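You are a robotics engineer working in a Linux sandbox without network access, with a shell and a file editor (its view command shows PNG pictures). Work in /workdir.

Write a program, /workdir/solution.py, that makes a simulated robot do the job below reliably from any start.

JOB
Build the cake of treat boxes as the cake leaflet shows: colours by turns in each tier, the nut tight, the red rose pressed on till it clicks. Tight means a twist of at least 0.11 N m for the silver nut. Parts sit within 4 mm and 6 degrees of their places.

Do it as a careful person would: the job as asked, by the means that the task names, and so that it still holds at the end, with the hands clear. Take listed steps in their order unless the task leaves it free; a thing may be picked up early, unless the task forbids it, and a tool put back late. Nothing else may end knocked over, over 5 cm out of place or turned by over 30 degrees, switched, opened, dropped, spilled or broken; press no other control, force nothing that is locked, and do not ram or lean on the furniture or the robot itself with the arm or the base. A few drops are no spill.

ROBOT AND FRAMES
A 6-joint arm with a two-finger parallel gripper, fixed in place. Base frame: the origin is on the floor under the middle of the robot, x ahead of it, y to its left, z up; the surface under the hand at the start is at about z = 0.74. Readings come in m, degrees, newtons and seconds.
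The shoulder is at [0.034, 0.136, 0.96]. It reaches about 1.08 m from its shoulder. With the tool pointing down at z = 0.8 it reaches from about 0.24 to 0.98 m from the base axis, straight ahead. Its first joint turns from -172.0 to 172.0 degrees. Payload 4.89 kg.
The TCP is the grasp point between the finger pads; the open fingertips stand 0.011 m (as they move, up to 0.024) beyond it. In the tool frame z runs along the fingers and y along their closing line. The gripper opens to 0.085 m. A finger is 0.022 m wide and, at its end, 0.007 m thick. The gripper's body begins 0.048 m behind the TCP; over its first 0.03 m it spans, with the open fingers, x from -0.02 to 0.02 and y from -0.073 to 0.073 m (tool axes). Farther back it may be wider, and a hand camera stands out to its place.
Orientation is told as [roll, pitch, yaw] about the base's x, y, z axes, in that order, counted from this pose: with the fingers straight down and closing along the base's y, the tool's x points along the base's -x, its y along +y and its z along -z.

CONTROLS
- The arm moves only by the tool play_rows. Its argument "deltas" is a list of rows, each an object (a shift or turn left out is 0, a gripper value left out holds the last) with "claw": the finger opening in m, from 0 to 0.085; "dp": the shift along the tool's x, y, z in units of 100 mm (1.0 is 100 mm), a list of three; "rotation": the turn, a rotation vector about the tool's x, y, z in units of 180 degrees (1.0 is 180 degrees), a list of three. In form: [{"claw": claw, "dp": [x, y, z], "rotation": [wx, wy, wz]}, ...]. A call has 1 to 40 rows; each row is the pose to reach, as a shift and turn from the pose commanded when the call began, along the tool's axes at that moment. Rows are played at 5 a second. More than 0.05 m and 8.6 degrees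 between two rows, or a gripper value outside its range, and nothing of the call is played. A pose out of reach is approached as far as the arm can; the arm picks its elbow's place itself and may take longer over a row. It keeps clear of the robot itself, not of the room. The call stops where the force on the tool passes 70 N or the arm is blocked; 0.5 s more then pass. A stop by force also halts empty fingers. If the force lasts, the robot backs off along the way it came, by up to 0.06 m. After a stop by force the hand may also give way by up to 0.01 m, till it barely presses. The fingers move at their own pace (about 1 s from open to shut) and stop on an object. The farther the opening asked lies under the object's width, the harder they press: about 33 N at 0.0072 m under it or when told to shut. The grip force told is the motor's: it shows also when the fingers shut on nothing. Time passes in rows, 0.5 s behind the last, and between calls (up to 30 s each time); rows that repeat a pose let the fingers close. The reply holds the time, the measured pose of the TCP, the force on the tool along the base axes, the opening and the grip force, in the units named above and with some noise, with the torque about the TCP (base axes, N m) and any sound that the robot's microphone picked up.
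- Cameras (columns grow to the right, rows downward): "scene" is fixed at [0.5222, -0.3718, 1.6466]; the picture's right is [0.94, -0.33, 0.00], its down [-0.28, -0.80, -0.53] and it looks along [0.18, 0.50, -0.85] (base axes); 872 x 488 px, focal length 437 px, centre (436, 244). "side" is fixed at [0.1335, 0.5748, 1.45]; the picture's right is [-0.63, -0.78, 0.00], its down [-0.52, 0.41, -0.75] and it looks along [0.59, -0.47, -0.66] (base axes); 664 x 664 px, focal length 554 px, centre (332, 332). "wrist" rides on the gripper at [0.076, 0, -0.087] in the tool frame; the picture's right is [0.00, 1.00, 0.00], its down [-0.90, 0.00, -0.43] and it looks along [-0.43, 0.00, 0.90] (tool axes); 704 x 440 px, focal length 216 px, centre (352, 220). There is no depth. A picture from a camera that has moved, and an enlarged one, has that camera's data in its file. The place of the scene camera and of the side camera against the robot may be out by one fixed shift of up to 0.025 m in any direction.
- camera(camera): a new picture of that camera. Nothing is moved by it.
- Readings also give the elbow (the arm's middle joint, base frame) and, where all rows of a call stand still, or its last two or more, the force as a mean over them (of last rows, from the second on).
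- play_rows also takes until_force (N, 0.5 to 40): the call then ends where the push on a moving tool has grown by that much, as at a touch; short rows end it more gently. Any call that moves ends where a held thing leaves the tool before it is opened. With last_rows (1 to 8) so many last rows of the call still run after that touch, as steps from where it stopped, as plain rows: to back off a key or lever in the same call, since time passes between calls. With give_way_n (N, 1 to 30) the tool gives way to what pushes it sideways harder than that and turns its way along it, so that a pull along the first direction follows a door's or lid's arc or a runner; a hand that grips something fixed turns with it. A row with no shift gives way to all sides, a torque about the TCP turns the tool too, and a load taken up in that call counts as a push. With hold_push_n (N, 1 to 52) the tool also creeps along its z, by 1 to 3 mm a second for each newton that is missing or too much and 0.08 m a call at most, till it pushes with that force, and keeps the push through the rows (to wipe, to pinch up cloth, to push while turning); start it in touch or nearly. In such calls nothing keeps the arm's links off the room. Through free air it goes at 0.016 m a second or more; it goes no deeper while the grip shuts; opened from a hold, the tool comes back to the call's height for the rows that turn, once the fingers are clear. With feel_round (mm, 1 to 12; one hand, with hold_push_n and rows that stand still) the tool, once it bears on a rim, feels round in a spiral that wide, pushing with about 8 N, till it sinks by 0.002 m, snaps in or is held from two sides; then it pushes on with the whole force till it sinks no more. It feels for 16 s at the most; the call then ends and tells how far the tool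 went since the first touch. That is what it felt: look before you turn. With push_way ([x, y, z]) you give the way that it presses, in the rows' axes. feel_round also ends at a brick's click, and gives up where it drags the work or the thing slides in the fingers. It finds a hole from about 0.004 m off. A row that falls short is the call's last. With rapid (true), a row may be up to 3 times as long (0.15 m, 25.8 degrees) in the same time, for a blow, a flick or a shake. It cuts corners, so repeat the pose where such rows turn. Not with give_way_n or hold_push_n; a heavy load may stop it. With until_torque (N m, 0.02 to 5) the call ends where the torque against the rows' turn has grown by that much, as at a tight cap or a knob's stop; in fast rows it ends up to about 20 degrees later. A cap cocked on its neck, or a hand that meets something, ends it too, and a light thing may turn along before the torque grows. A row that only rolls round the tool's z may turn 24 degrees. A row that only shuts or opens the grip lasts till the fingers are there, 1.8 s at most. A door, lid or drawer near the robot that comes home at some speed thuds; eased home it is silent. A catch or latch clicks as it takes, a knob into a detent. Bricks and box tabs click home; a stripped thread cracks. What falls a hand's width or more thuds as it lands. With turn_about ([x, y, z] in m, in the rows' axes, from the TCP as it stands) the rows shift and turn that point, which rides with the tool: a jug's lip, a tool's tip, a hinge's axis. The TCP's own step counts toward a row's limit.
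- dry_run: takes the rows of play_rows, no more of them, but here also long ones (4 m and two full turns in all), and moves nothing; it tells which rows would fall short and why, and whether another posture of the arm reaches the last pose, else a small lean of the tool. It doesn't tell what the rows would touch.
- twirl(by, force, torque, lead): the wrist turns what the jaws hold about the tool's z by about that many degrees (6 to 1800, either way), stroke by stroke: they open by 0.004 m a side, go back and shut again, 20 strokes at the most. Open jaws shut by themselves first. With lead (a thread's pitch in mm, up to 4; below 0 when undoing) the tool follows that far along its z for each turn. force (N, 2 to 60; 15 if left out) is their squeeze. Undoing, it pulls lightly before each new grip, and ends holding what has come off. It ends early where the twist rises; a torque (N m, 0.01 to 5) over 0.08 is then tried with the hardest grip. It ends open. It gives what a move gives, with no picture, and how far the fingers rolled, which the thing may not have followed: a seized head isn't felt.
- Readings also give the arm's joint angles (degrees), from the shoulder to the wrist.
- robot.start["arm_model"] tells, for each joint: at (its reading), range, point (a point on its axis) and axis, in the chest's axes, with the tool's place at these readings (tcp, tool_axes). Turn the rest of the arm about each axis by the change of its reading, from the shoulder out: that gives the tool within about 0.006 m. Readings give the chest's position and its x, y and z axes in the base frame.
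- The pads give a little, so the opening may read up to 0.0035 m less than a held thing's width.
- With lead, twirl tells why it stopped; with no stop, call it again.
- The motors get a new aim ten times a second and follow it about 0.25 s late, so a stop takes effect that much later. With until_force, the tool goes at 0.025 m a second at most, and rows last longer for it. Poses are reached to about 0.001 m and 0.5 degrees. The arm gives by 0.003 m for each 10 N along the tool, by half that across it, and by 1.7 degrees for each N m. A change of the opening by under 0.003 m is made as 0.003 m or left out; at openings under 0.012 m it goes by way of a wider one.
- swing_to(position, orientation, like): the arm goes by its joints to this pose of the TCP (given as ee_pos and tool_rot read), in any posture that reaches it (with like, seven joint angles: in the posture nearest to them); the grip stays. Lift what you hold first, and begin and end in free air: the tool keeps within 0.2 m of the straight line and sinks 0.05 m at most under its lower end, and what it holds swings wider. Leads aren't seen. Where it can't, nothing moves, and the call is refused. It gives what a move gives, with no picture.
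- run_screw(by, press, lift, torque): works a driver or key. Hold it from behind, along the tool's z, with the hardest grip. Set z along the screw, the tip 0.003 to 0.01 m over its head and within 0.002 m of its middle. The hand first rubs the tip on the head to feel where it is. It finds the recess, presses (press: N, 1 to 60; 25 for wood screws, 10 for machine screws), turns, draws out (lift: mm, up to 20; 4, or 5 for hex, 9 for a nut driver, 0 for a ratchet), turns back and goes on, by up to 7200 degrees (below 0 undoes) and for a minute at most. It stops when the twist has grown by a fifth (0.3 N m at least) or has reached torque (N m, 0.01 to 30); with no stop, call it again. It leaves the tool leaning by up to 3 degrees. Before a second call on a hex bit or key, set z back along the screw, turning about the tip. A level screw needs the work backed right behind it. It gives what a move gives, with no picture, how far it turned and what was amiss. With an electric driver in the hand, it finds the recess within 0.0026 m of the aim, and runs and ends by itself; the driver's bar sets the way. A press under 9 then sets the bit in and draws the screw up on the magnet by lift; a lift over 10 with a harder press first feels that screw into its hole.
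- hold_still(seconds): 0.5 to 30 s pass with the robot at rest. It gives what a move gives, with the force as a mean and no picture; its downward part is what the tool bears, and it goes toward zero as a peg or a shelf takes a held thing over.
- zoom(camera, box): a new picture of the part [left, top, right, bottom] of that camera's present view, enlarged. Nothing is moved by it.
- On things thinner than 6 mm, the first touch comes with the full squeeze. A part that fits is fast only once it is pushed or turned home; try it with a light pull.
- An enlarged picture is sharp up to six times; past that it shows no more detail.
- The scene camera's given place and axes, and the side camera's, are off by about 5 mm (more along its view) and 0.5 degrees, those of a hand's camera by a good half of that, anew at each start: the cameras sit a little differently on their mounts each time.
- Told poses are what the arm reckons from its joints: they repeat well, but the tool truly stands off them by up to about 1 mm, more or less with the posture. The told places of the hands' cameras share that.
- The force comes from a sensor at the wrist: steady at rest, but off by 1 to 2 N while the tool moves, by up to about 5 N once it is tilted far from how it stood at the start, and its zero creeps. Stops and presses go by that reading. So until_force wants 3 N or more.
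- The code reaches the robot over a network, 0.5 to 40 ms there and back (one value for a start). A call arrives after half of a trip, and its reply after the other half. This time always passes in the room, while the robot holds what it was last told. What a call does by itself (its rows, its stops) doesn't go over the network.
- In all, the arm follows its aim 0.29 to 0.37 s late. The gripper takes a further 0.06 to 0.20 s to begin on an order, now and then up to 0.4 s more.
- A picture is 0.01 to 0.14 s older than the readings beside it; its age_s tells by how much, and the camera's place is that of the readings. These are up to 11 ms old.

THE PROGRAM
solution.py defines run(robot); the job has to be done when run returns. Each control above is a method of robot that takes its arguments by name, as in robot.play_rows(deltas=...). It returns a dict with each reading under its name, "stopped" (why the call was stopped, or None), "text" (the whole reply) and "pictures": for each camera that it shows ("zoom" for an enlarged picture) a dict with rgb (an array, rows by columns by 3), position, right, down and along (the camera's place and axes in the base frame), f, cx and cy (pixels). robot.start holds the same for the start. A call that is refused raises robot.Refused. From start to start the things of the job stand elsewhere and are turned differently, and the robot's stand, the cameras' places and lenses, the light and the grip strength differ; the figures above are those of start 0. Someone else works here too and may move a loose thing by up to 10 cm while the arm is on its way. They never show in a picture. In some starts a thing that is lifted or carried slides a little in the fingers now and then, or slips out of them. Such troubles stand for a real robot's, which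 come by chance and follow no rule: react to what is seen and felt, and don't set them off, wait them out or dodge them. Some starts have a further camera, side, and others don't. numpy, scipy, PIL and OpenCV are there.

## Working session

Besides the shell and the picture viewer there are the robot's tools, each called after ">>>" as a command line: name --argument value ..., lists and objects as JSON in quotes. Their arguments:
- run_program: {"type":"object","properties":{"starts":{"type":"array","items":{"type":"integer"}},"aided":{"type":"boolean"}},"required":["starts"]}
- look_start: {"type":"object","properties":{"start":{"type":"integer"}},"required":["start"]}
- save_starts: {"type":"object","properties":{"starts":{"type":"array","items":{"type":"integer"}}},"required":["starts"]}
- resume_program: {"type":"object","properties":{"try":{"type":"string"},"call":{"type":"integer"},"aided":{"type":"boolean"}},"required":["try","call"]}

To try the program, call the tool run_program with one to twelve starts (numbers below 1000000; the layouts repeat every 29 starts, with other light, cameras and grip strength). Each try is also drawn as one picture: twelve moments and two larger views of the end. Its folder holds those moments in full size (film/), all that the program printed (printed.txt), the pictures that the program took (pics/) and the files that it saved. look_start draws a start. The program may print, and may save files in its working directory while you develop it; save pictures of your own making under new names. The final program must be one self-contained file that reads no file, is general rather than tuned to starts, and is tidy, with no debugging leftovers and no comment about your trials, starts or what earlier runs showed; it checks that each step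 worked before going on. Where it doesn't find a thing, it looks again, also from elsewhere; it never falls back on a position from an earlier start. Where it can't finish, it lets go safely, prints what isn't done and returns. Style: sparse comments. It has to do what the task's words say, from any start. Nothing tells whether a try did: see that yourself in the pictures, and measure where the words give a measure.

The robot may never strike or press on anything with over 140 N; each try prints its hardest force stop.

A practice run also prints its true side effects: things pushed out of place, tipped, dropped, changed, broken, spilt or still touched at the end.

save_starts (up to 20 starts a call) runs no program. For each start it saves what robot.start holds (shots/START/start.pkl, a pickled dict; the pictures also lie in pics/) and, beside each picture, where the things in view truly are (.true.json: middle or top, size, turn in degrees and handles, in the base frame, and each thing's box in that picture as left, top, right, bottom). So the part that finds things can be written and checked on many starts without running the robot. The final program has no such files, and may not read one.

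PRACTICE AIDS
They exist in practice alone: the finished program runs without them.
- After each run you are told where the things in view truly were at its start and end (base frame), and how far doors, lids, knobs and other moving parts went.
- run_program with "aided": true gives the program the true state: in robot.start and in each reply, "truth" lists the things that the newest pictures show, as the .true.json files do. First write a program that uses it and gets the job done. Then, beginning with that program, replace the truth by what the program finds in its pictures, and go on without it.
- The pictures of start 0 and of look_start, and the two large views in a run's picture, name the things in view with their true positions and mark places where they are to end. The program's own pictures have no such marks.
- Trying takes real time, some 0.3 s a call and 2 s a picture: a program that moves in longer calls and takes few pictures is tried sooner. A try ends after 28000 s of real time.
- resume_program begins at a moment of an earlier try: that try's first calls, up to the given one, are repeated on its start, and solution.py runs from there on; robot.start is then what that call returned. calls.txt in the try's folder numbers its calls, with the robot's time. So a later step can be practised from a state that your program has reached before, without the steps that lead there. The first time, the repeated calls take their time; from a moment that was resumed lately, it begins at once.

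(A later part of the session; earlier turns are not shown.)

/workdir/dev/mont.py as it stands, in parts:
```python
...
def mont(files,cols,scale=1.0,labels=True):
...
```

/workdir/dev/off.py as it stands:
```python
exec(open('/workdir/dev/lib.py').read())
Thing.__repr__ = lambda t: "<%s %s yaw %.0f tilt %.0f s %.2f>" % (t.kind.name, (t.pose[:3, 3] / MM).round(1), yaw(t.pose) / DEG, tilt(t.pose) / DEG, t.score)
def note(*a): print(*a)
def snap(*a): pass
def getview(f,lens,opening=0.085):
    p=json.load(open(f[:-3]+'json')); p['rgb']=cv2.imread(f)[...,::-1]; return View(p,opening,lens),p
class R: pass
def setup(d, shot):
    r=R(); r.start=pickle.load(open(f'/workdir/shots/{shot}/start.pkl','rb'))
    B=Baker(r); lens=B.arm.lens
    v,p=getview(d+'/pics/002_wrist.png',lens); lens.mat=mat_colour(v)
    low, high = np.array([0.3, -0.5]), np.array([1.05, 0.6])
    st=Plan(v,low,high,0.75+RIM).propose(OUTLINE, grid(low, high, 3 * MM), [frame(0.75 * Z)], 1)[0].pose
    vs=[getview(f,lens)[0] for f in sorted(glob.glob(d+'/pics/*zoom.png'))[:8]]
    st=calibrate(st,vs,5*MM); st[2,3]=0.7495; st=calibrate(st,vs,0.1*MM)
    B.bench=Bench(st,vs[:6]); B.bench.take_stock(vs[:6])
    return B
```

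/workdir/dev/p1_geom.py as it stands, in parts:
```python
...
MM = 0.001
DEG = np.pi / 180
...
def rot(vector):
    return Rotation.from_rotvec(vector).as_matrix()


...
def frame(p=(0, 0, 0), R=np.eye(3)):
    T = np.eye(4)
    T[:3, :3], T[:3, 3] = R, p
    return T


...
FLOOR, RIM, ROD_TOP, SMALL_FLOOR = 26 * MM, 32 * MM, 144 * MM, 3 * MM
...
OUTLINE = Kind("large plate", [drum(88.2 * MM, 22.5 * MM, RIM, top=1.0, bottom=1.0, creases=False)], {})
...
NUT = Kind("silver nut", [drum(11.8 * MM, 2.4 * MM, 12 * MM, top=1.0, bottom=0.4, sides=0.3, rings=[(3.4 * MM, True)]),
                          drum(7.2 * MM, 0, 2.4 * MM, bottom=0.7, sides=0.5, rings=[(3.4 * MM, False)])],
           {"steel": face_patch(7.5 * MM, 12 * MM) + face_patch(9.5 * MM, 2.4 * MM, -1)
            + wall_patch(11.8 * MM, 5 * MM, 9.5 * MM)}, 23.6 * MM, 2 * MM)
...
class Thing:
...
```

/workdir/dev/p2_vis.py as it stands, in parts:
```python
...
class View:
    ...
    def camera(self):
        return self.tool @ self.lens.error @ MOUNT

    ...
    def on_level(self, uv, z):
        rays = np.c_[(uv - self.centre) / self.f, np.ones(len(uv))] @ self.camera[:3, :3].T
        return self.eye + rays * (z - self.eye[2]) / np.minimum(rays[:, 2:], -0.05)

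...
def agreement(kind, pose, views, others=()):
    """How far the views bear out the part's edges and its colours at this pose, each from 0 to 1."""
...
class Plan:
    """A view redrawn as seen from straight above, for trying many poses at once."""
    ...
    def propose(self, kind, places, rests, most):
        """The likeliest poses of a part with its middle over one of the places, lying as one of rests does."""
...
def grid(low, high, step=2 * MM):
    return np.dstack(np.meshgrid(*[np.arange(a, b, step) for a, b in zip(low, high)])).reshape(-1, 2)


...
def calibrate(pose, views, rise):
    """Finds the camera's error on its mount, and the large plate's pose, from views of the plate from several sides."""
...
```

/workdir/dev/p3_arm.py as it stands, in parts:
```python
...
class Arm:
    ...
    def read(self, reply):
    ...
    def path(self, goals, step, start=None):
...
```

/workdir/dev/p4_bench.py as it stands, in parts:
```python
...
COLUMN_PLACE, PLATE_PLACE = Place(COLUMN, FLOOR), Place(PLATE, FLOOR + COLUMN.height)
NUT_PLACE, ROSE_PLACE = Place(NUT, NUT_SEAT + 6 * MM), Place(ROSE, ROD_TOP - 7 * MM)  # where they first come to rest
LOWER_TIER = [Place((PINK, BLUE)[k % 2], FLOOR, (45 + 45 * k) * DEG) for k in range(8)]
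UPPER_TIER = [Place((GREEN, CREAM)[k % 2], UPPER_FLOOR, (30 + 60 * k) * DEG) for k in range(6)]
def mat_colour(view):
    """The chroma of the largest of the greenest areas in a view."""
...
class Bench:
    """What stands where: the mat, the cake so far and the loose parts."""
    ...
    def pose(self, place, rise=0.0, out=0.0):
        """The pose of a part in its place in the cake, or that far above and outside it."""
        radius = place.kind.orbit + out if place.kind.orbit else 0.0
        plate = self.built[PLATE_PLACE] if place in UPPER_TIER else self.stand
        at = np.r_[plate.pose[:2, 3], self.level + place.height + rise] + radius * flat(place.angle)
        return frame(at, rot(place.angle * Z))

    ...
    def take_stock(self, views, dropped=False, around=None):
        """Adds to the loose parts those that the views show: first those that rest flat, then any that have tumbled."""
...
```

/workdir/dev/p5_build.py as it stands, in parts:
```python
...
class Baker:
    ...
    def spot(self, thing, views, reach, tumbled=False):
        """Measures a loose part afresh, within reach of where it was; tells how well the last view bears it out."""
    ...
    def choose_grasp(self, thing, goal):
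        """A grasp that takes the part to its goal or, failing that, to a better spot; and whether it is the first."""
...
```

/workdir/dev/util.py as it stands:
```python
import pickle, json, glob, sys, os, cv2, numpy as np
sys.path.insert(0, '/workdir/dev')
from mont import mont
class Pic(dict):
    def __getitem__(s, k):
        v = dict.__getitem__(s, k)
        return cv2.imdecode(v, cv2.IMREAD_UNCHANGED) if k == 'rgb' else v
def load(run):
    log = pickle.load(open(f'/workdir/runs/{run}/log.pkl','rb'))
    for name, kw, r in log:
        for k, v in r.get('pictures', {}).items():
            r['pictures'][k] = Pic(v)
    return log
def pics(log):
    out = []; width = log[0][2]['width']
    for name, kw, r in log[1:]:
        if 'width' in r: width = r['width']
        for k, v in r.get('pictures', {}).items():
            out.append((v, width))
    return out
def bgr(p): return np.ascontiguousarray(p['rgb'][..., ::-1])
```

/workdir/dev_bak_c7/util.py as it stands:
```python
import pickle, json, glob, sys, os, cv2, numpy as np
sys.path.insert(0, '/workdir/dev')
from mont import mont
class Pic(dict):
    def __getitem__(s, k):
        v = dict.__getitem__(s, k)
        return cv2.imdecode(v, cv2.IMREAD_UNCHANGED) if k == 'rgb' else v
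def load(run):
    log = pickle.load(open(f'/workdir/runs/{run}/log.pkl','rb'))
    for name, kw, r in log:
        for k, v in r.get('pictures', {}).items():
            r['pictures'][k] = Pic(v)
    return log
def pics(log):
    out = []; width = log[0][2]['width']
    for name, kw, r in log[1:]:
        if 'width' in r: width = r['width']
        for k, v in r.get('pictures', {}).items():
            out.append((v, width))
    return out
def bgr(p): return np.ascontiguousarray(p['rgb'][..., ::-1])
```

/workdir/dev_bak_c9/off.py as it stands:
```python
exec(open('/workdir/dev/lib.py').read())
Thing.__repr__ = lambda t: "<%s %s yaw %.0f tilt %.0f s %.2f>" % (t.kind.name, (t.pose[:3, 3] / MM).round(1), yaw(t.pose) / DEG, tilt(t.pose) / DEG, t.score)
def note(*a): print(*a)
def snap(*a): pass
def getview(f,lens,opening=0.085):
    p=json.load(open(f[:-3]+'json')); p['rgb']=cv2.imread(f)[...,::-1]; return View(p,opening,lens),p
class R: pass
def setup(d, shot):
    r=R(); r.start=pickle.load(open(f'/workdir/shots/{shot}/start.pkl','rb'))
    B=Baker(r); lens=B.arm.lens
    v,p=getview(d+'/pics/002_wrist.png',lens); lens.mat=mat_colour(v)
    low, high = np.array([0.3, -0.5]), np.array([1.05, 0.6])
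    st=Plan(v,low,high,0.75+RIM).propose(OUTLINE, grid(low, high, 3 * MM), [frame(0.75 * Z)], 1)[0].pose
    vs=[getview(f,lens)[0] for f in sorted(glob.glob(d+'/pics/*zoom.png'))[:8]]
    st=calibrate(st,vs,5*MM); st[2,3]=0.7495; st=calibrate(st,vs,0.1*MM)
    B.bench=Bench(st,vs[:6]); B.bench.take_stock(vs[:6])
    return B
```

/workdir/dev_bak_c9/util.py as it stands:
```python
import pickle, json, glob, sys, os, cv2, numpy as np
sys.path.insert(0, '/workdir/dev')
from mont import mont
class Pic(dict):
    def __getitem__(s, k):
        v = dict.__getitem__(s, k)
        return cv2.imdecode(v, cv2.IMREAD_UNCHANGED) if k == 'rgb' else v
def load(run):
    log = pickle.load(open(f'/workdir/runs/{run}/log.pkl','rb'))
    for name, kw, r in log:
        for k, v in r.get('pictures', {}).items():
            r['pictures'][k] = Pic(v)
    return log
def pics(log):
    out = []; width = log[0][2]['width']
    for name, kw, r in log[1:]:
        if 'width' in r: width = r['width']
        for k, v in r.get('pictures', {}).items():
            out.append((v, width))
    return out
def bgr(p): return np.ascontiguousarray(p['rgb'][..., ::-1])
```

>>> run_program --starts '[79,54]'

```text
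start 79: the program ran to its end; ended at 1066 s after 496 calls; force stops 0; side effects: none; picture: runs/047_start79/film.png
truly, at the start (base frame, m): cake column middle [0.463, 0.131, 0.771], turned -32.0 degrees; small cake plate middle [0.695, -0.246, 0.775], turned -174.0 degrees; large blue wedge box middle [0.746, 0.196, 0.777], turned -85.0 degrees; large pink wedge box middle [0.624, 0.191, 0.777], turned 171.0 degrees; large blue wedge box middle [0.52, 0.193, 0.777], turned -177.0 degrees; large pink wedge box middle [0.728, 0.284, 0.777], turned 176.0 degrees; large blue wedge box middle [0.624, 0.286, 0.777], turned -170.0 degrees; large pink wedge box middle [0.484, 0.314, 0.777], turned -60.0 degrees; large blue wedge box middle [0.783, 0.393, 0.777], turned -148.0 degrees; large pink wedge box middle [0.624, 0.377, 0.777], turned -177.0 degrees; small green wedge box middle [0.59, -0.134, 0.772], turned -173.0 degrees; small cream wedge box middle [0.531, -0.206, 0.772], turned -104.0 degrees; small green wedge box middle [0.59, -0.311, 0.772], turned -177.0 degrees; small cream wedge box middle [0.453, -0.092, 0.772], turned 171.0 degrees; small green wedge box middle [0.446, -0.205, 0.772], turned 105.0 degrees; small cream wedge box middle [0.454, -0.293, 0.772], turned 168.0 degrees
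truly, at the end (base frame, m): cake column middle [0.647, 0.03, 0.797], turned -105.0 degrees; small cake plate middle [0.647, 0.03, 0.844], turned -152.0 degrees; large blue wedge box middle [0.646, 0.077, 0.803], turned 89.0 degrees; large pink wedge box middle [0.68, 0.063, 0.803], turned 45.0 degrees; large blue wedge box middle [0.601, 0.03, 0.803], turned 180.0 degrees; large pink wedge box middle [0.614, -0.003, 0.803], turned -136.0 degrees; large blue wedge box middle [0.646, -0.016, 0.803], turned -91.0 degrees; large pink wedge box middle [0.613, 0.063, 0.803], turned 135.0 degrees; large blue wedge box middle [0.693, 0.031, 0.803], turned 0.0 degrees; large pink wedge box middle [0.679, -0.002, 0.803], turned -45.0 degrees; small green wedge box middle [0.674, 0.047, 0.844], turned 30.0 degrees; small cream wedge box middle [0.62, 0.015, 0.844], turned -150.0 degrees; small green wedge box middle [0.647, -0.001, 0.844], turned -90.0 degrees; small cream wedge box middle [0.646, 0.061, 0.844], turned 90.0 degrees; small green wedge box middle [0.619, 0.046, 0.844], turned 150.0 degrees; small cream wedge box middle [0.674, 0.016, 0.844], turned -31.0 degrees

start 54: the program ran to its end; ended at 926 s after 413 calls; force stops 0; side effects: none; picture: runs/047_start54/film.png
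truly, at the start (base frame, m): cake column middle [0.682, 0.177, 0.771], turned -59.0 degrees; small cake plate middle [0.883, -0.195, 0.775], turned -119.0 degrees; large blue wedge box middle [0.878, 0.243, 0.777], turned -173.0 degrees; large pink wedge box middle [0.774, 0.241, 0.777], turned 171.0 degrees; large blue wedge box middle [0.67, 0.242, 0.777], turned -177.0 degrees; large pink wedge box middle [0.878, 0.333, 0.777], turned 176.0 degrees; large blue wedge box middle [0.774, 0.335, 0.777], turned -170.0 degrees; large pink wedge box middle [0.628, 0.384, 0.777], turned -117.0 degrees; large blue wedge box middle [0.903, 0.436, 0.777], turned 74.0 degrees; large pink wedge box middle [0.796, 0.443, 0.777], turned -171.0 degrees; small green wedge box middle [0.74, -0.085, 0.772], turned -173.0 degrees; small cream wedge box middle [0.761, -0.182, 0.772], turned -7.0 degrees; small green wedge box middle [0.757, -0.292, 0.772], turned 131.0 degrees; small cream wedge box middle [0.642, -0.152, 0.772], turned -85.0 degrees; small green wedge box middle [0.589, -0.232, 0.772], turned -21.0 degrees; small cream wedge box middle [0.658, -0.252, 0.772], turned -19.0 degrees
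truly, at the end (base frame, m): cake column middle [0.797, 0.08, 0.797], turned -72.0 degrees; small cake plate middle [0.797, 0.08, 0.844], turned -107.0 degrees; large blue wedge box middle [0.796, 0.126, 0.803], turned 90.0 degrees; large pink wedge box middle [0.83, 0.113, 0.803], turned 45.0 degrees; large blue wedge box middle [0.75, 0.081, 0.803], turned 180.0 degrees; large pink wedge box middle [0.765, 0.113, 0.803], turned 135.0 degrees; large blue wedge box middle [0.797, 0.034, 0.803], turned -90.0 degrees; large pink wedge box middle [0.765, 0.048, 0.803], turned -135.0 degrees; large blue wedge box middle [0.843, 0.081, 0.803], turned 1.0 degrees; large pink wedge box middle [0.83, 0.048, 0.803], turned -45.0 degrees; small green wedge box middle [0.823, 0.095, 0.844], turned 30.0 degrees; small cream wedge box middle [0.796, 0.111, 0.844], turned 89.0 degrees; small green wedge box middle [0.797, 0.048, 0.844], turned -90.0 degrees; small cream wedge box middle [0.77, 0.064, 0.844], turned -151.0 degrees; small green wedge box middle [0.77, 0.095, 0.844], turned 150.0 degrees; small cream wedge box middle [0.823, 0.064, 0.844], turned -30.0 degrees
```

```bash
cd /workdir && python3 dev/sum.py 047 220; cat > dev/t_pics.py <<'EOF'
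import sys,glob,cv2,numpy as np
sys.path.insert(0,'/workdir/dev')
from util import mont
run=sys.argv[1]; fs=sorted(glob.glob(f'/workdir/runs/{run}/pics/*.png'))
calls=[l.split() for l in open(f'/workdir/runs/{run}/calls.txt')]
pc=[int(c[0]) for c in calls if c[3] in('zoom','camera')]
fs=[f for f in fs if not f.split('/')[-1].startswith('000')]
fs=[f for f in fs if 'zoom' in f or 'wrist' in f]
print(len(fs),len(pc))
m=dict(zip(pc,fs)); a,b=int(sys.argv[2]),int(sys.argv[3]); ims=[]
for c in pc:
    if a<=c<=b:
        im=cv2.imread(m[c]); cv2.putText(im,f'{c}',(5,30),0,1,(0,255,255),2); ims.append(im); print(c,m[c].split('/')[-1],end='; ')
cv2.imwrite('/workdir/pics/m.png',mont(ims,int(sys.argv[4]),float(sys.argv[5])))
EOF
python3 dev/t_pics.py 046_start79 368 425 5 0.55
```

```text
== 047_start54
[18 24s] mount [-0.04 -0.01  0.5 ]
[22 33s] leaflet 0.86 [86.  0.  0.] 0.0
[171 320s] gripped False 0.0173 [-0.3 -0.3  1.2] lean 15
[173 322s] set aside <large blue box [818.2 412.7 750.2] yaw 90 tilt 0 s 1.00>
[186 344s] STOPPED play_rows stopped in row 7: the held thing left the tool; the commanded pose is now the measured one [0.8183, 0.4131, 0.8373] 0.0105
Trying again: the large blue box does not come along.
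[199 376s] hunt 0 [<large blue box [816.3 418.9 750.1] yaw 94 tilt 0 s 0.77>] []
[220 425s] check 360 <large blue box [865.9  80.9 775.6] yaw 1 tilt 0 s 0.84> misfit 2.0
[275 528s] check 90 <small cream box [795.6 120.2 822.3] yaw 90 tilt 0 s 0.86> misfit 2.3
[394 891s] nut <silver nut [797.2  79.8 868.7] yaw -2 tilt 0 s 0.84> [0.83 1.02]
The nut is tight at 0.18 N m.
[410 920s] pressed 20 snap [-0.1  0.2 -1.4] [0.1 0.7 1.3]
The cake is built.
[413 926s] end, cpu 69
rests [25.8, 68.0, 124.8, 136.9] twists 0.06 0.09 0.10 0.12 0.16 0.20 0.17
== 047_start79
[18 24s] mount [ 0.12 -0.04  0.57]
[22 34s] leaflet 1.00 [52.  0.  0.] 8.0
[53 131s] inspect [ 0.88 -0.13 -0.16] [ 0.01 -1.55 -4.79] 0.84
[320 607s] spot True 0.91 [<silver nut [434.3  10.7 747.3] yaw 180 tilt 50 s 0.91>
[324 616s] gripped False 0.0231 [-0.4 -0.2 -0.1] lean 5
[326 618s] set aside <silver nut [467.5   3.1 749.6] yaw 120 tilt 0 s 1.00>
[341 645s] STOPPED play_rows stopped in row 12: the held thing left the tool; the commanded pose is now the measured one [0.6541, -0.024, 0.929] 0.0165
Trying again: the arm was stopped: stopped in row 12: the held thing left the tool; the commanded pose is now the measured one.
[348 660s] check 0 <silver nut [646.6  30.  874.4] yaw 2 tilt 0 s 0.18> misfit 0.2
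[356 680s] hunt 0 [<silver nut [668.8 -57.6 750.2] yaw 4 tilt 30 s 0.47>] [<silver nut [731.  -11.1 756.4] yaw -121 tilt 90 s 0.43>, <silver nut [638.8 -56.9 755.5] yaw -174 tilt 75 s 0.38>, <silver nut [713.7 -27.9 755.
[358 706s] spot False 0.58 [<silver nut [664.2 -56.6 749.6] yaw -3 tilt 0 s 0.58>
[360 710s] spot True 0.00 [<silver nut [666.1 -66.3 762.8] yaw -169 tilt 81 s 0.75>
[362 716s] spot False 0.40 [<silver nut [664.3 -56.5 763.9] yaw 12 tilt 180 s 0.40>
[364 719s] spot False 0.59 [<silver nut [664.  -56.5 749.6] yaw 0 tilt 0 s 0.59>
[366 723s] spot True 0.00 [<silver nut [665.6 -66.5 764.5] yaw -174 tilt 86 s 0.95>
[368 730s] spot False 0.34 [<silver nut [730.  -12.1 761.4] yaw 146 tilt 90 s 0.34>
[370 734s] spot True 0.20 [<silver nut [729.6 -11.3 761.5] yaw 139 tilt 90 s 0.20>
[372 739s] spot False 0.44 [<silver nut [729.4 -14.2 761.4] yaw 143 tilt 90 s 0.44>
[374 742s] spot False 0.20 [<silver nut [729.2 -14.1 761.4] yaw 141 tilt 90 s 0.20>
[376 746s] spot True 0.20 [<silver nut [730.  -12.7 761.4] yaw 143 tilt 90 s 0.20>
[378 753s] spot False 0.51 [<silver nut [665.8 -56.6 749.6] yaw 1 tilt 0 s 0.51>
[380 757s] spot True 0.00 [<silver nut [666.  -67.  761.5] yaw -172 tilt 90 s 0.97>
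[382 763s] spot False 0.47 [<silver nut [665.6 -56.4 749.8] yaw 2 tilt 7 s 0.47>
[384 766s] spot False 0.57 [<silver nut [665.6 -56.1 749.8] yaw 1 tilt 7 s 0.57>
[386 770s] spot True 0.00 [<silver nut [665.7 -66.4 764. ] yaw -170 tilt 86 s 0.94>
[388 777s] spot False 0.07 [<silver nut [716.1 -24.3 760.9] yaw 136 tilt 72 s 0.07>
[390 780s] spot False 0.12 [<silver nut [715.2 -26.3 761. ] yaw 138 tilt 75 s 0.12>
[392 782s] spot False 0.07 [<silver nut [716.4 -24.  760.9] yaw 136 tilt 72 s 0.07>
Trying again: no silver nut could be found and picked up.
[399 797s] check 0 <silver nut [646.4  30.  874.4] yaw 0 tilt 0 s 0.19> misfit 0.3
[411 816s] stock missing [] odd [<silver nut [665.3 -65.9 759.6] yaw -177 tilt 78 s 0.64>] 
[415 851s] spot True 0.00 [<silver nut [666.4 -67.2 761.1] yaw -171 tilt 90 s 0.84>
[421 864s] spot True 0.00 [<silver nut [666.4 -67.2 761.1] yaw -171 tilt 90 s 0.83>
[423 871s] spot False 0.54 [<silver nut [809.  208.9 746.8] yaw 1 tilt 44 s 0.54>
[425 875s] spot True 0.67 [<silver nut [828.5 206.7 745.2] yaw -84 tilt 99 s 0.67>
[425 875s] no grasp <silver nut [828.5 206.7 753.1] yaw -172 tilt 99 s 0.67>
[427 881s] spot False 0.55 [<silver nut [825.4 215.5 745.5] yaw -3 tilt 41 s 0.55>
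[429 886s] spot True 0.66 [<silver nut [844.5 211.4 745.2] yaw -82 tilt 97 s 0.66>
[429 886s] no grasp <silver nut [844.5 211.4 752.8] yaw -173 tilt 97 s 0.66>
[431 892s] spot False 0.54 [<silver nut [841.8 220.7 743.2] yaw -4 tilt 41 s 0.54>
[433 897s] spot True 0.64 [<silver nut [860.3 216.9 743.2] yaw -85 tilt 97 s 0.64>
[433 897s] no grasp <silver nut [860.3 216.9 752.8] yaw -177 tilt 97 s 0.64>
[435 904s] spot False 0.59 [<silver nut [856.4 225.3 744.7] yaw -2 tilt 42 s 0.59>
[437 909s] spot True 0.65 [<silver nut [875.5 209.  747.1] yaw -90 tilt 97 s 0.65>
[437 909s] no grasp <silver nut [875.5 209.  752.8] yaw -179 tilt 97 s 0.65>
Trying again: no silver nut could be found and picked up.
[445 928s] check 0 <silver nut [646.3  30.2 874.6] yaw -0 tilt 0 s 0.20> misfit 0.2
[457 947s] stock missing [] odd [<silver nut [666.2 -66.9 760.3] yaw -169 tilt 84 s 0.69>] 
[461 984s] spot True 0.00 [<silver nut [666.3 -67.  761.4] yaw -170 tilt 90 s 0.88>
[467 997s] spot True 0.00 [<silver nut [666.8 -67.2 755.8] yaw -167 tilt 87 s 0.80>
[469 1006s] spot False 0.51 [<silver nut [664.4 -57.1 749.6] yaw 4 tilt 0 s 0.51>
[471 1011s] spot True 0.00 [<silver nut [666.2 -67.1 761.4] yaw -171 tilt 90 s 0.96>
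[473 1016s] spot False 0.52 [<silver nut [664.6 -56.4 748.5] yaw 4 tilt 8 s 0.52>
[475 1019s] spot False 0.62 [<silver nut [666.4 -56.1 762.7] yaw 140 tilt 173 s 0.62>
[477 1024s] spot True 0.00 [<silver nut [666.3 -66.9 757.4] yaw -170 tilt 87 s 0.87>
[479 1029s] spot False 0.48 [<silver nut [ 407.6 -168.2  756.1] yaw -180 tilt 94 s 0.48>
[481 1034s] spot True 0.40 [<silver nut [ 408.9 -153.2  732.3] yaw -89 tilt 90 s 0.40>
[483 1039s] spot False 0.39 [<silver nut [ 394.5 -153.   732. ] yaw -90 tilt 90 s 0.39>
[485 1041s] spot False 0.36 [<silver nut [ 394.7 -152.6  733.8] yaw -92 tilt 86 s 0.36>
[487 1046s] spot True 0.39 [<silver nut [ 408.4 -171.   730.6] yaw -89 tilt 88 s 0.39>
[489 1050s] spot False 0.47 [<silver nut [ 408.  -203.6  756.5] yaw 180 tilt 93 s 0.47>
[491 1055s] spot True 0.31 [<silver nut [ 409.3 -187.6  742.9] yaw -90 tilt 81 s 0.31>
[493 1060s] spot False 0.35 [<silver nut [383.8 -99.3 752.8] yaw 5 tilt 10 s 0.35>
[495 1062s] spot False 0.06 [<silver nut [382.1 -99.9 752.8] yaw 4 tilt 10 s 0.06>
Trying again: no silver nut could be found and picked up.
Not done: the nut, tightening the nut, the rose.
[496 1066s] end, cpu 190
rests [25.6, 68.2] twists
185 185
369 412_zoom.png; 371 414_zoom.png; 373 416_zoom.png; 377 420_zoom.png; 383 426_zoom.png; 385 428_zoom.png; 388 432_zoom.png; 391 435_zoom.png; 393 437_zoom.png; 395 439_zoom.png; 397 442_zoom.png; 399 444_zoom.png; 403 448_zoom.png; 405 450_zoom.png; 411 456_zoom.png; 413 458_zoom.png; 415 460_zoom.png; 417 463_zoom.png; 419 465_zoom.png; 421 467_zoom.png; 423 469_zoom.png; 425 471_zoom.png; 
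```

View /workdir/pics/m.png

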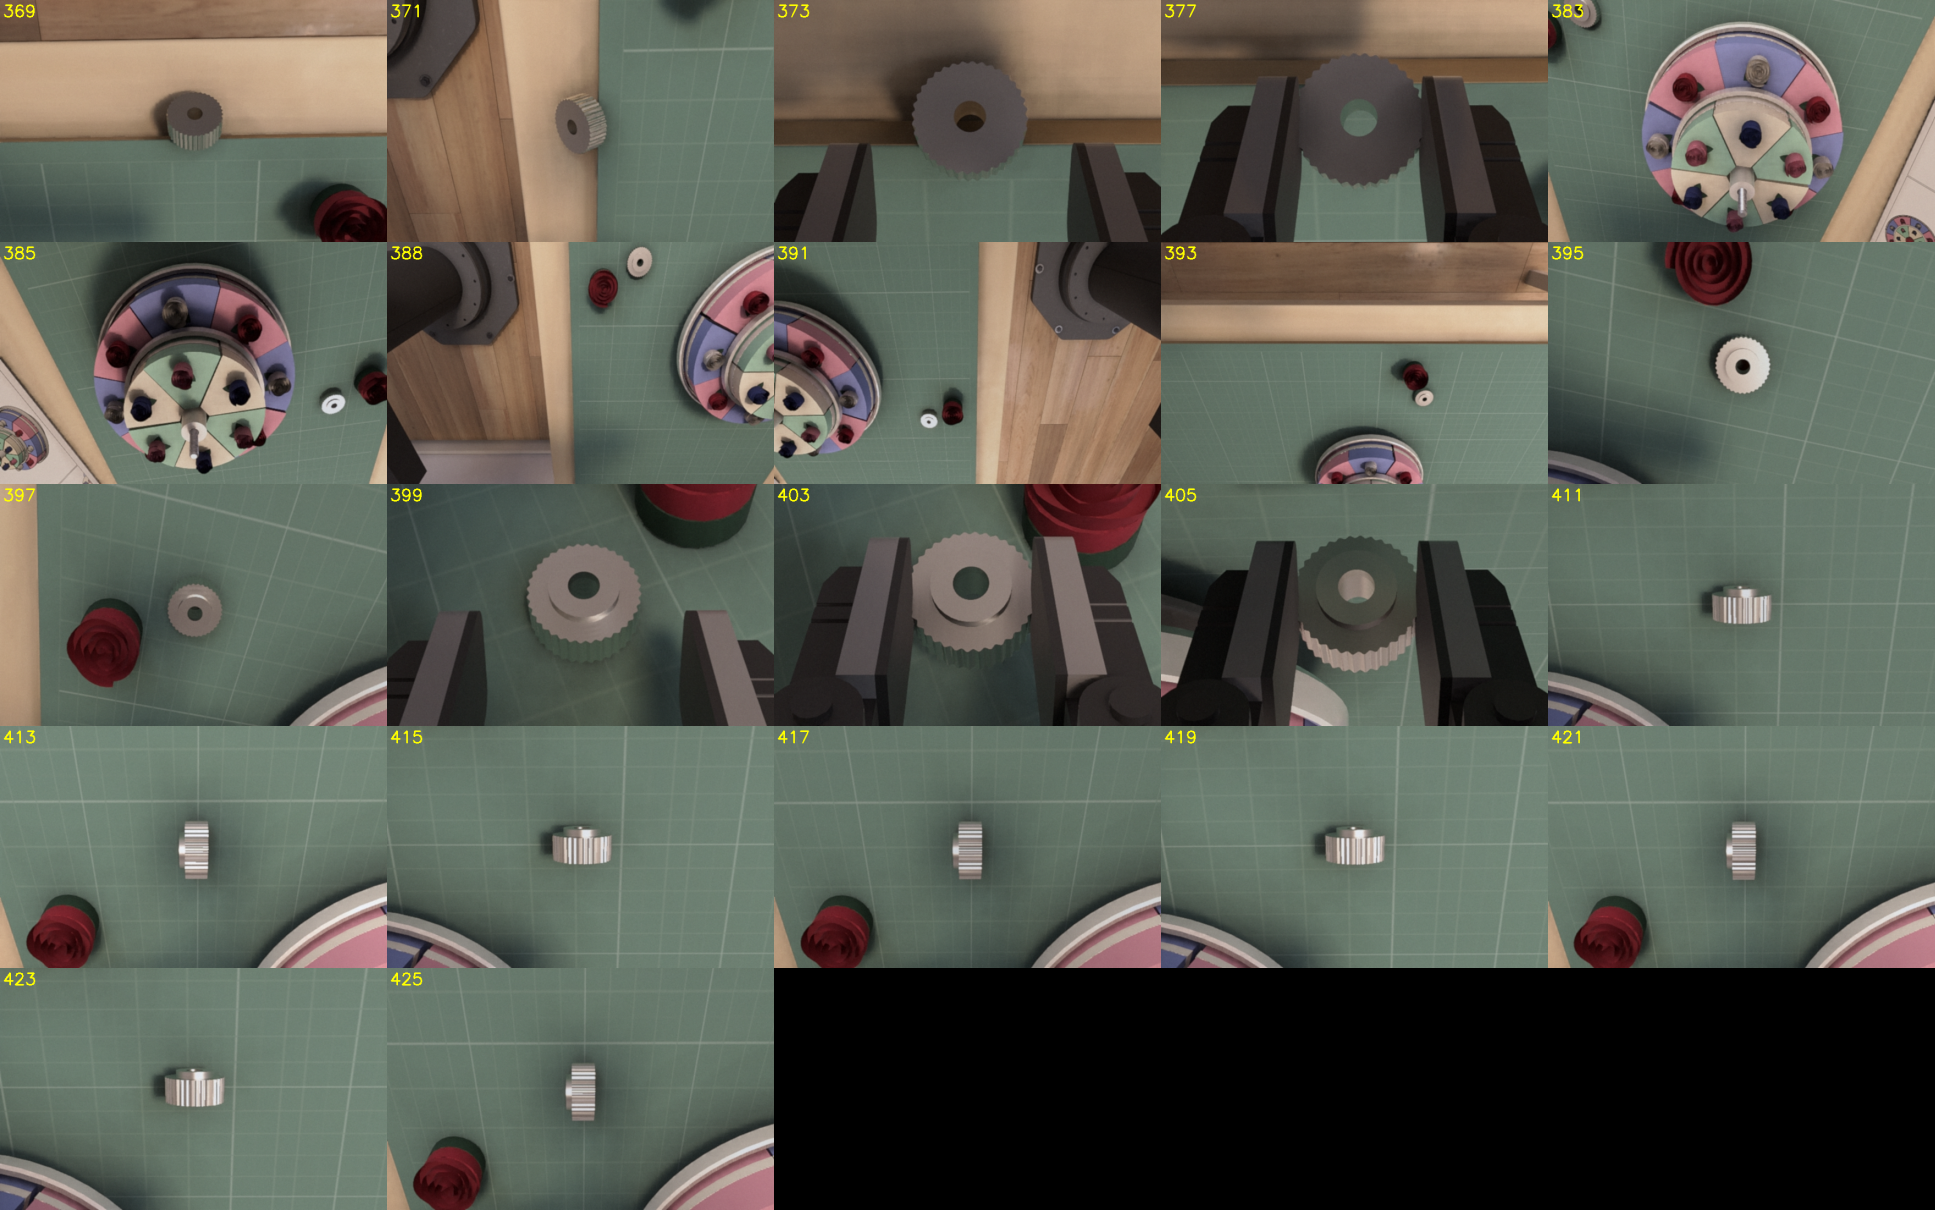

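```bash
cd /workdir && export OMP_NUM_THREADS=1 OPENBLAS_NUM_THREADS=1 && python3 dev/t_pics.py 046_start79 445 500 6 0.45; ls shots | tr '\n' ' ' | cut -c1-600; cat runs/046_start79/pics/456_zoom.json
```

```text
185 185
446 493_zoom.png; 448 495_zoom.png; 450 498_zoom.png; 452 500_zoom.png; 454 502_zoom.png; 456 504_zoom.png; 462 510_zoom.png; 464 512_zoom.png; 466 514_zoom.png; 468 516_zoom.png; 470 518_zoom.png; 472 521_zoom.png; 474 523_zoom.png; 476 525_zoom.png; 478 527_zoom.png; 480 529_zoom.png; 482 531_zoom.png; 484 533_zoom.png; 486 535_zoom.png; 488 538_zoom.png; 490 540_zoom.png; 492 542_zoom.png; 494 544_zoom.png; 496 546_zoom.png; 498 548_zoom.png; 500 550_zoom.png; 0 1 10 11 116 117 118 119 12 120 121 122 123 124 125 126 127 128 129 13 130 131 132 133 134 135 136 137 138 139 14 140 141 142 143 144 145 146 147 148 149 15 150 151 152 153 154 155 156 157 158 159 16 160 161 162 163 164 165 166 167 168 169 17 170 171 172 173 174 175 176 177 178 179 18 180 181 182 183 184 185 186 187 188 189 19 190 191 192 193 194 195 2 20 21 22 23 24 25 26 27 28 3 4 49 5 6 7 8 9 
{"position": [0.5055, 0.1239, 0.9597], "right": [-0.0007, 1.0, -0.0021], "down": [0.9017, 0.0016, 0.4322], "along": [0.4322, -0.0016, -0.9017], "f": 839.2, "cx": 353.9, "cy": 488.4, "age_s": 0.03}
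```

View /workdir/pics/m.png

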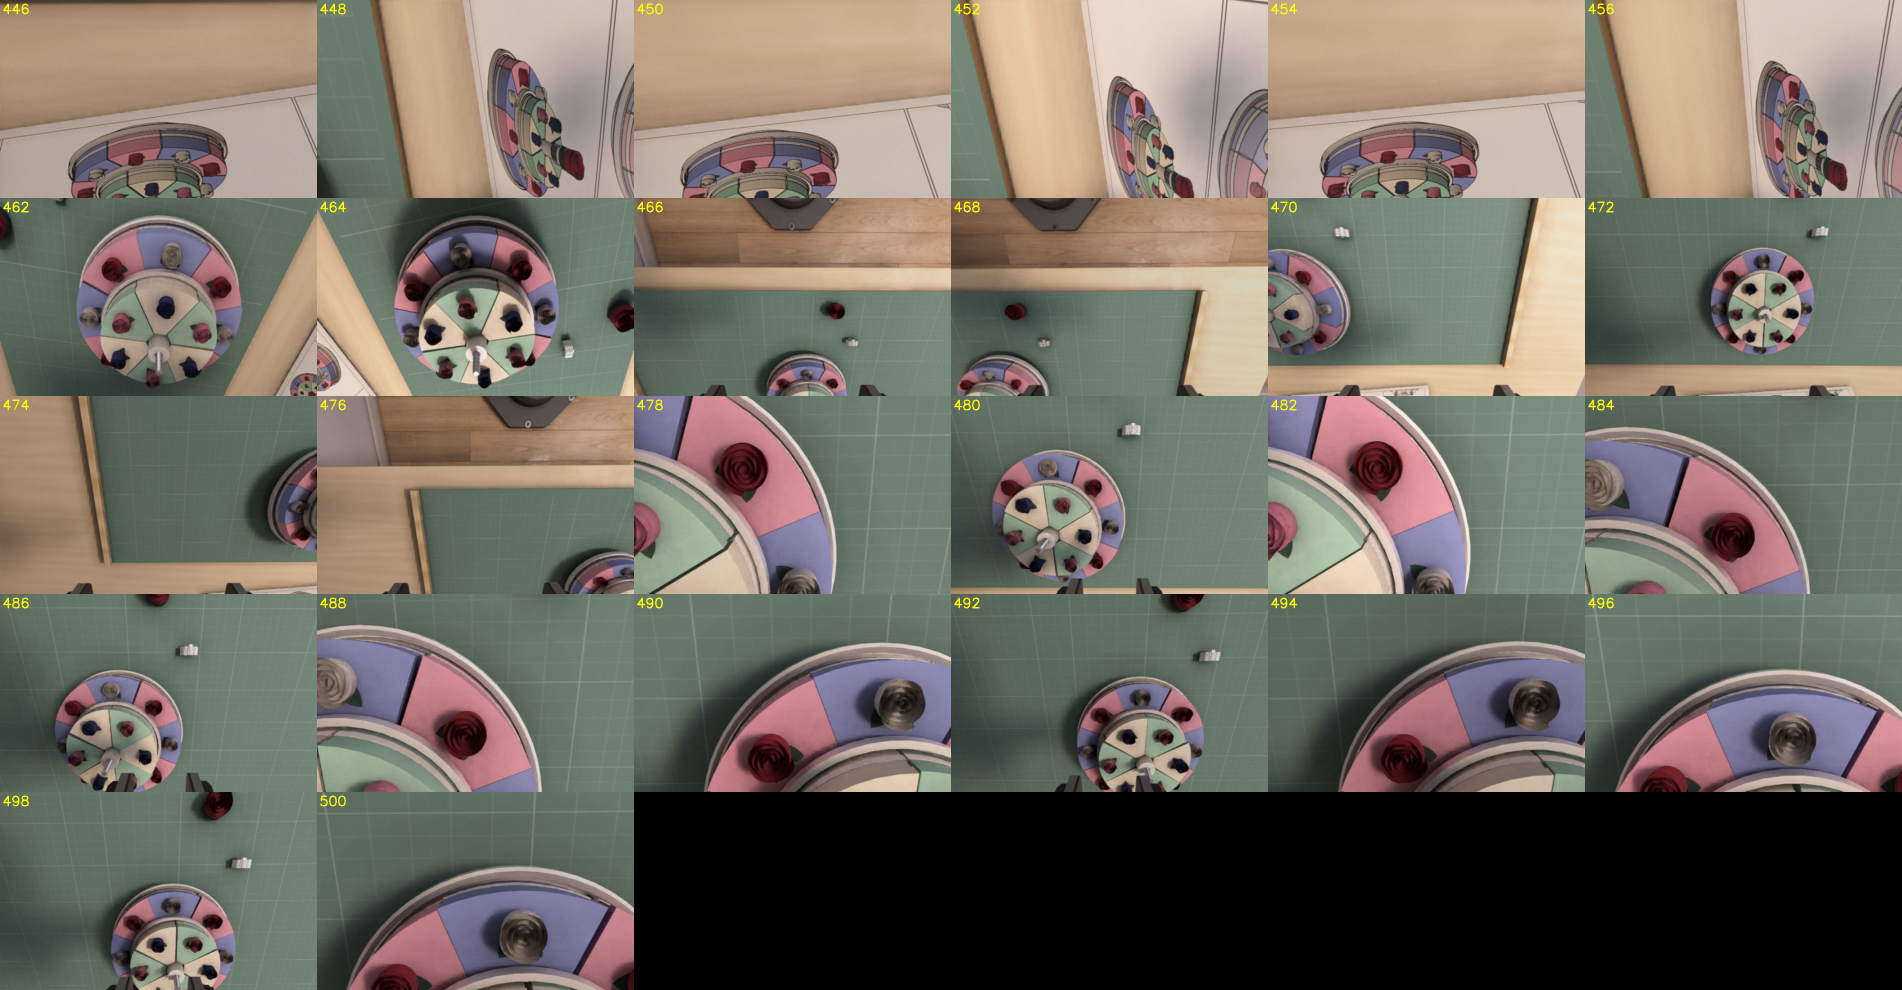

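```bash
cd /workdir && export OMP_NUM_THREADS=1 OPENBLAS_NUM_THREADS=1 && cat > dev/off79.py <<'EOF'
exec(open('/workdir/dev/off.py').read())
def picmap(run):
    fs=[f for f in sorted(glob.glob(f'/workdir/runs/{run}/pics/*.png')) if not f.split('/')[-1].startswith('000') and ('zoom' in f or 'wrist' in f)]
    pc=[int(l.split()[0]) for l in open(f'/workdir/runs/{run}/calls.txt') if l.split()[3] in('zoom','camera')]
    return dict(zip(pc,fs))
def ready(run,shot,upto=UPPER_TIER):
    f=f'/tmp/B_{run}.pkl'
    r=R(); r.start=pickle.load(open(f'/workdir/shots/{shot}/start.pkl','rb')); B=Baker(r); lens=B.arm.lens
    P=picmap(run); d=f'/workdir/runs/{run}'
    v,p=getview(P[2],lens); lens.mat=mat_colour(v)
    low, high = np.array([0.3, -0.5]), np.array([1.05, 0.6])
    st=Plan(v,low,high,0.75+RIM).propose(OUTLINE, grid(low, high, 3 * MM), [frame(0.75 * Z)], 1)[0].pose
    vs=[getview(P[c],lens)[0] for c in range(4,19,2)]
    st=calibrate(st,vs,5*MM); st[2,3]=0.7497; st=calibrate(st,vs,0.1*MM)
    B.bench=b=Bench(st,vs[:6])
    for pl in [COLUMN_PLACE,*LOWER_TIER,PLATE_PLACE,*UPPER_TIER]: b.built[pl]=Thing(pl.kind,b.pose(pl))
    return B,P
EOF
cat > dev/t_79.py <<'EOF'
exec(open('/workdir/dev/off79.py').read())
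B,P=ready('046_start79',21); b=B.bench; lens=B.arm.lens
print(b.stand,b.low,b.high)
V=lambda c,o=0.0356:getview(P[c],lens,o)[0]
vs=[V(c,0.085) for c in range(466,477,2)]
import time; t=time.time(); b.take_stock(vs,dropped=True); print(time.time()-t,b.loose,b.doubtful)
b.loose=[t for t in b.loose if t.kind is not NUT]
v=V(411); c=v.on_level(np.array([[352,220.]]),b.level+0.012)[0]; print(c)
nut=Thing(NUT,frame(c,rot(90*DEG*Y))@frame(-NUT.middle)); b.loose.append(nut)
print(B.spot(nut,[v],0.03)); print(B.spot(nut,[v,V(413)],0.02,True)); print(nut,nut.pose[:3,2])
print(B.choose_grasp(nut,b.pose(NUT_PLACE)))
for v in vs: print(agreement(NUT,nut.pose,[v]))
pickle.dump(nut.pose,open('/tmp/nut79.pkl','wb'))
EOF
python3 dev/t_79.py; cat dev/fliptest.py | head -50
```

```text
leaflet 1.00 [52.  0.  0.] 8.0
<large plate [646.5  30.2 749.7] yaw 0 tilt 0 s 1.00> [ 0.44 -0.37] [0.79 0.43]
26.164366960525513 [<red rose [471.7  81.8 750. ] yaw 1 tilt 4 s 0.77>, <silver nut [604.6  96.6 750. ] yaw 25 tilt 63 s 0.69>] [<silver nut [579.7 -11.3 752.6] yaw 112 tilt 55 s 0.62>, <silver nut [528.8 123.3 759.8] yaw 89 tilt 88 s 0.50>, <silver nut [567.3  10.8 753.7] yaw 88 tilt 60 s 0.46>]
[0.54 0.12 0.76]
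spot False 0.78 [<silver nut [528.4 123.2 761.7] yaw -0 tilt 90 s 0.78>]
collar 0.70 0.50
0.7845180025140289
spot True 0.86 [<silver nut [528.5 123.2 761.7] yaw 90 tilt 90 s 0.86>]
collar 0.78 0.41
0.8593076020680603
<silver nut [528.5 123.2 761.7] yaw 90 tilt 90 s 0.86> [ 1.   -0.01 -0.  ]
(None, False)
(np.float64(0.6714362193353863), np.float32(1.02))
(np.float64(0.4691882472584646), np.float32(1.02))
(np.float64(0.31244773653504293), np.float32(1.02))
(np.float64(0.4496975838107784), np.float32(1.02))
(0.0, 0.8)
(0.0, 0.8)


# ---- development only: turns the nut and the rose upside down, then has the program right them
def _build(s):
    s.survey()
    bench = s.bench
    for kind, place in ((NUT, NUT_PLACE), (ROSE, ROSE_PLACE)):
        thing = [t for t in bench.loose if t.kind is kind][0]
        def cg(thing, goal):
            thing.pose = thing.pose @ kind.over
            G, d = Baker.choose_grasp(s, thing, goal)
            thing.pose = thing.pose @ kind.over
            return (None if G is None else kind.over @ G), d
        try:
            for _ in range(4):
                thing = [t for t in bench.loose if t.kind is kind][0]
                if thing.pose[2, 2] < -0.9: break
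                s.choose_grasp = cg
                s.pick(thing, bench.pose(place))
                if s.held:
                    s.held.pose = s.held.pose @ kind.over
                    s.inspect = lambda: None
                    s.set_aside()
                    del s.inspect
                    bench.loose[-1].pose = bench.loose[-1].pose @ kind.over
        except (Trouble, IndexError) as e:
            note("SETUP FAILED", e)
        s.__dict__.pop("choose_grasp", None); s.__dict__.pop("inspect", None)
        note("FLIPPED", [t for t in bench.loose if t.kind is kind])
        bench.loose = []
        bench.take_stock(s.view_mat(bench.stand.pose))
        note("SEEN", [t for t in bench.loose if t.kind is kind], bench.doubtful)
        def step():
            s.fetch(kind, bench.pose(place))
            note("FETCHED", Thing(kind, s.arm.pose @ s.held.pose))
            s.set_aside()
        s.insist(step)
Baker.build = _build
```

```bash
cd /workdir && cat > solution.py <<'EOF'
import cv2
def run(robot):
    print(robot.start["text"][:900])
    for cam in ("scene", "wrist", "side"):
        try:
            cv2.imwrite(cam + "_now.png", robot.camera(camera=cam)["pictures"][cam]["rgb"][..., ::-1])
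        except Exception as e:
            print(e)
EOF
```

```text
(no output)
```

>>> resume_program --try "046_start79" --call 457

```text
start 79: the program ran to its end; ended at 977 s after 3 calls; force stops 1, the hardest at 70 N; side effects: none; picture: runs/048_start79/film.png
truly, at the start (base frame, m): cake column middle [0.463, 0.131, 0.771], turned -32.0 degrees; small cake plate middle [0.695, -0.246, 0.775], turned -174.0 degrees; large blue wedge box middle [0.746, 0.196, 0.777], turned -85.0 degrees; large pink wedge box middle [0.624, 0.191, 0.777], turned 171.0 degrees; large blue wedge box middle [0.52, 0.193, 0.777], turned -177.0 degrees; large pink wedge box middle [0.728, 0.284, 0.777], turned 176.0 degrees; large blue wedge box middle [0.624, 0.286, 0.777], turned -170.0 degrees; large pink wedge box middle [0.484, 0.314, 0.777], turned -60.0 degrees; large blue wedge box middle [0.783, 0.393, 0.777], turned -148.0 degrees; large pink wedge box middle [0.624, 0.377, 0.777], turned -177.0 degrees; small green wedge box middle [0.59, -0.134, 0.772], turned -173.0 degrees; small cream wedge box middle [0.531, -0.206, 0.772], turned -104.0 degrees; small green wedge box middle [0.59, -0.311, 0.772], turned -177.0 degrees; small cream wedge box middle [0.453, -0.092, 0.772], turned 171.0 degrees; small green wedge box middle [0.446, -0.205, 0.772], turned 105.0 degrees; small cream wedge box middle [0.454, -0.293, 0.772], turned 168.0 degrees
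truly, at the end (base frame, m): small cake plate middle [0.647, 0.03, 0.844], turned -152.0 degrees; large blue wedge box middle [0.646, 0.076, 0.803], turned 90.0 degrees; large pink wedge box middle [0.679, 0.064, 0.803], turned 45.0 degrees; large blue wedge box middle [0.601, 0.029, 0.803], turned -180.0 degrees; large pink wedge box middle [0.615, -0.003, 0.803], turned -135.0 degrees; large blue wedge box middle [0.647, -0.016, 0.803], turned -90.0 degrees; large pink wedge box middle [0.614, 0.063, 0.803], turned 134.0 degrees; large blue wedge box middle [0.693, 0.031, 0.803], turned 0.0 degrees; large pink wedge box middle [0.68, -0.001, 0.803], turned -45.0 degrees; small green wedge box middle [0.673, 0.047, 0.844], turned 31.0 degrees; small cream wedge box middle [0.62, 0.014, 0.844], turned -149.0 degrees; small green wedge box middle [0.647, -0.001, 0.844], turned -90.0 degrees; small cream wedge box middle [0.646, 0.061, 0.844], turned 90.0 degrees; small green wedge box middle [0.619, 0.045, 0.844], turned 150.0 degrees; small cream wedge box middle [0.674, 0.015, 0.844], turned -31.0 degrees; silver nut middle [0.535, 0.123, 0.761], turned 90.0 degrees
clock: 976.9
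ee_pos: [0.9146, 0.1053, 0.8872]
tool_rot: [0.2, -0.1, -0.2]
contact_force: [0.0, 0.6, -0.2]
moment: [-0.09, -0.01, 0.0]
width: 0.0356
gripper_force: 0.0
joint angles: [-2.0, 58.3, 0.0, 39.6, 98.0, 89.8, -1.7]
elbow: [0.4218, -0.0052, 1.1831]
joints allow a turn about the tool's z of: [170.0, -170.0]
chest position: [0.0002, -0.0, 0.96]
chest axes: [[1.0, 0.0, -0.0001], [0.0, 1.0, 0.0], [0.0001, 0.0, 1.0]]
stops so far: 1, the hardest at 70 N
stopped in row 23: the force on the tool passed its limit at 70 N (the readings are from after the stop); the commanded pose is now the measured one
```

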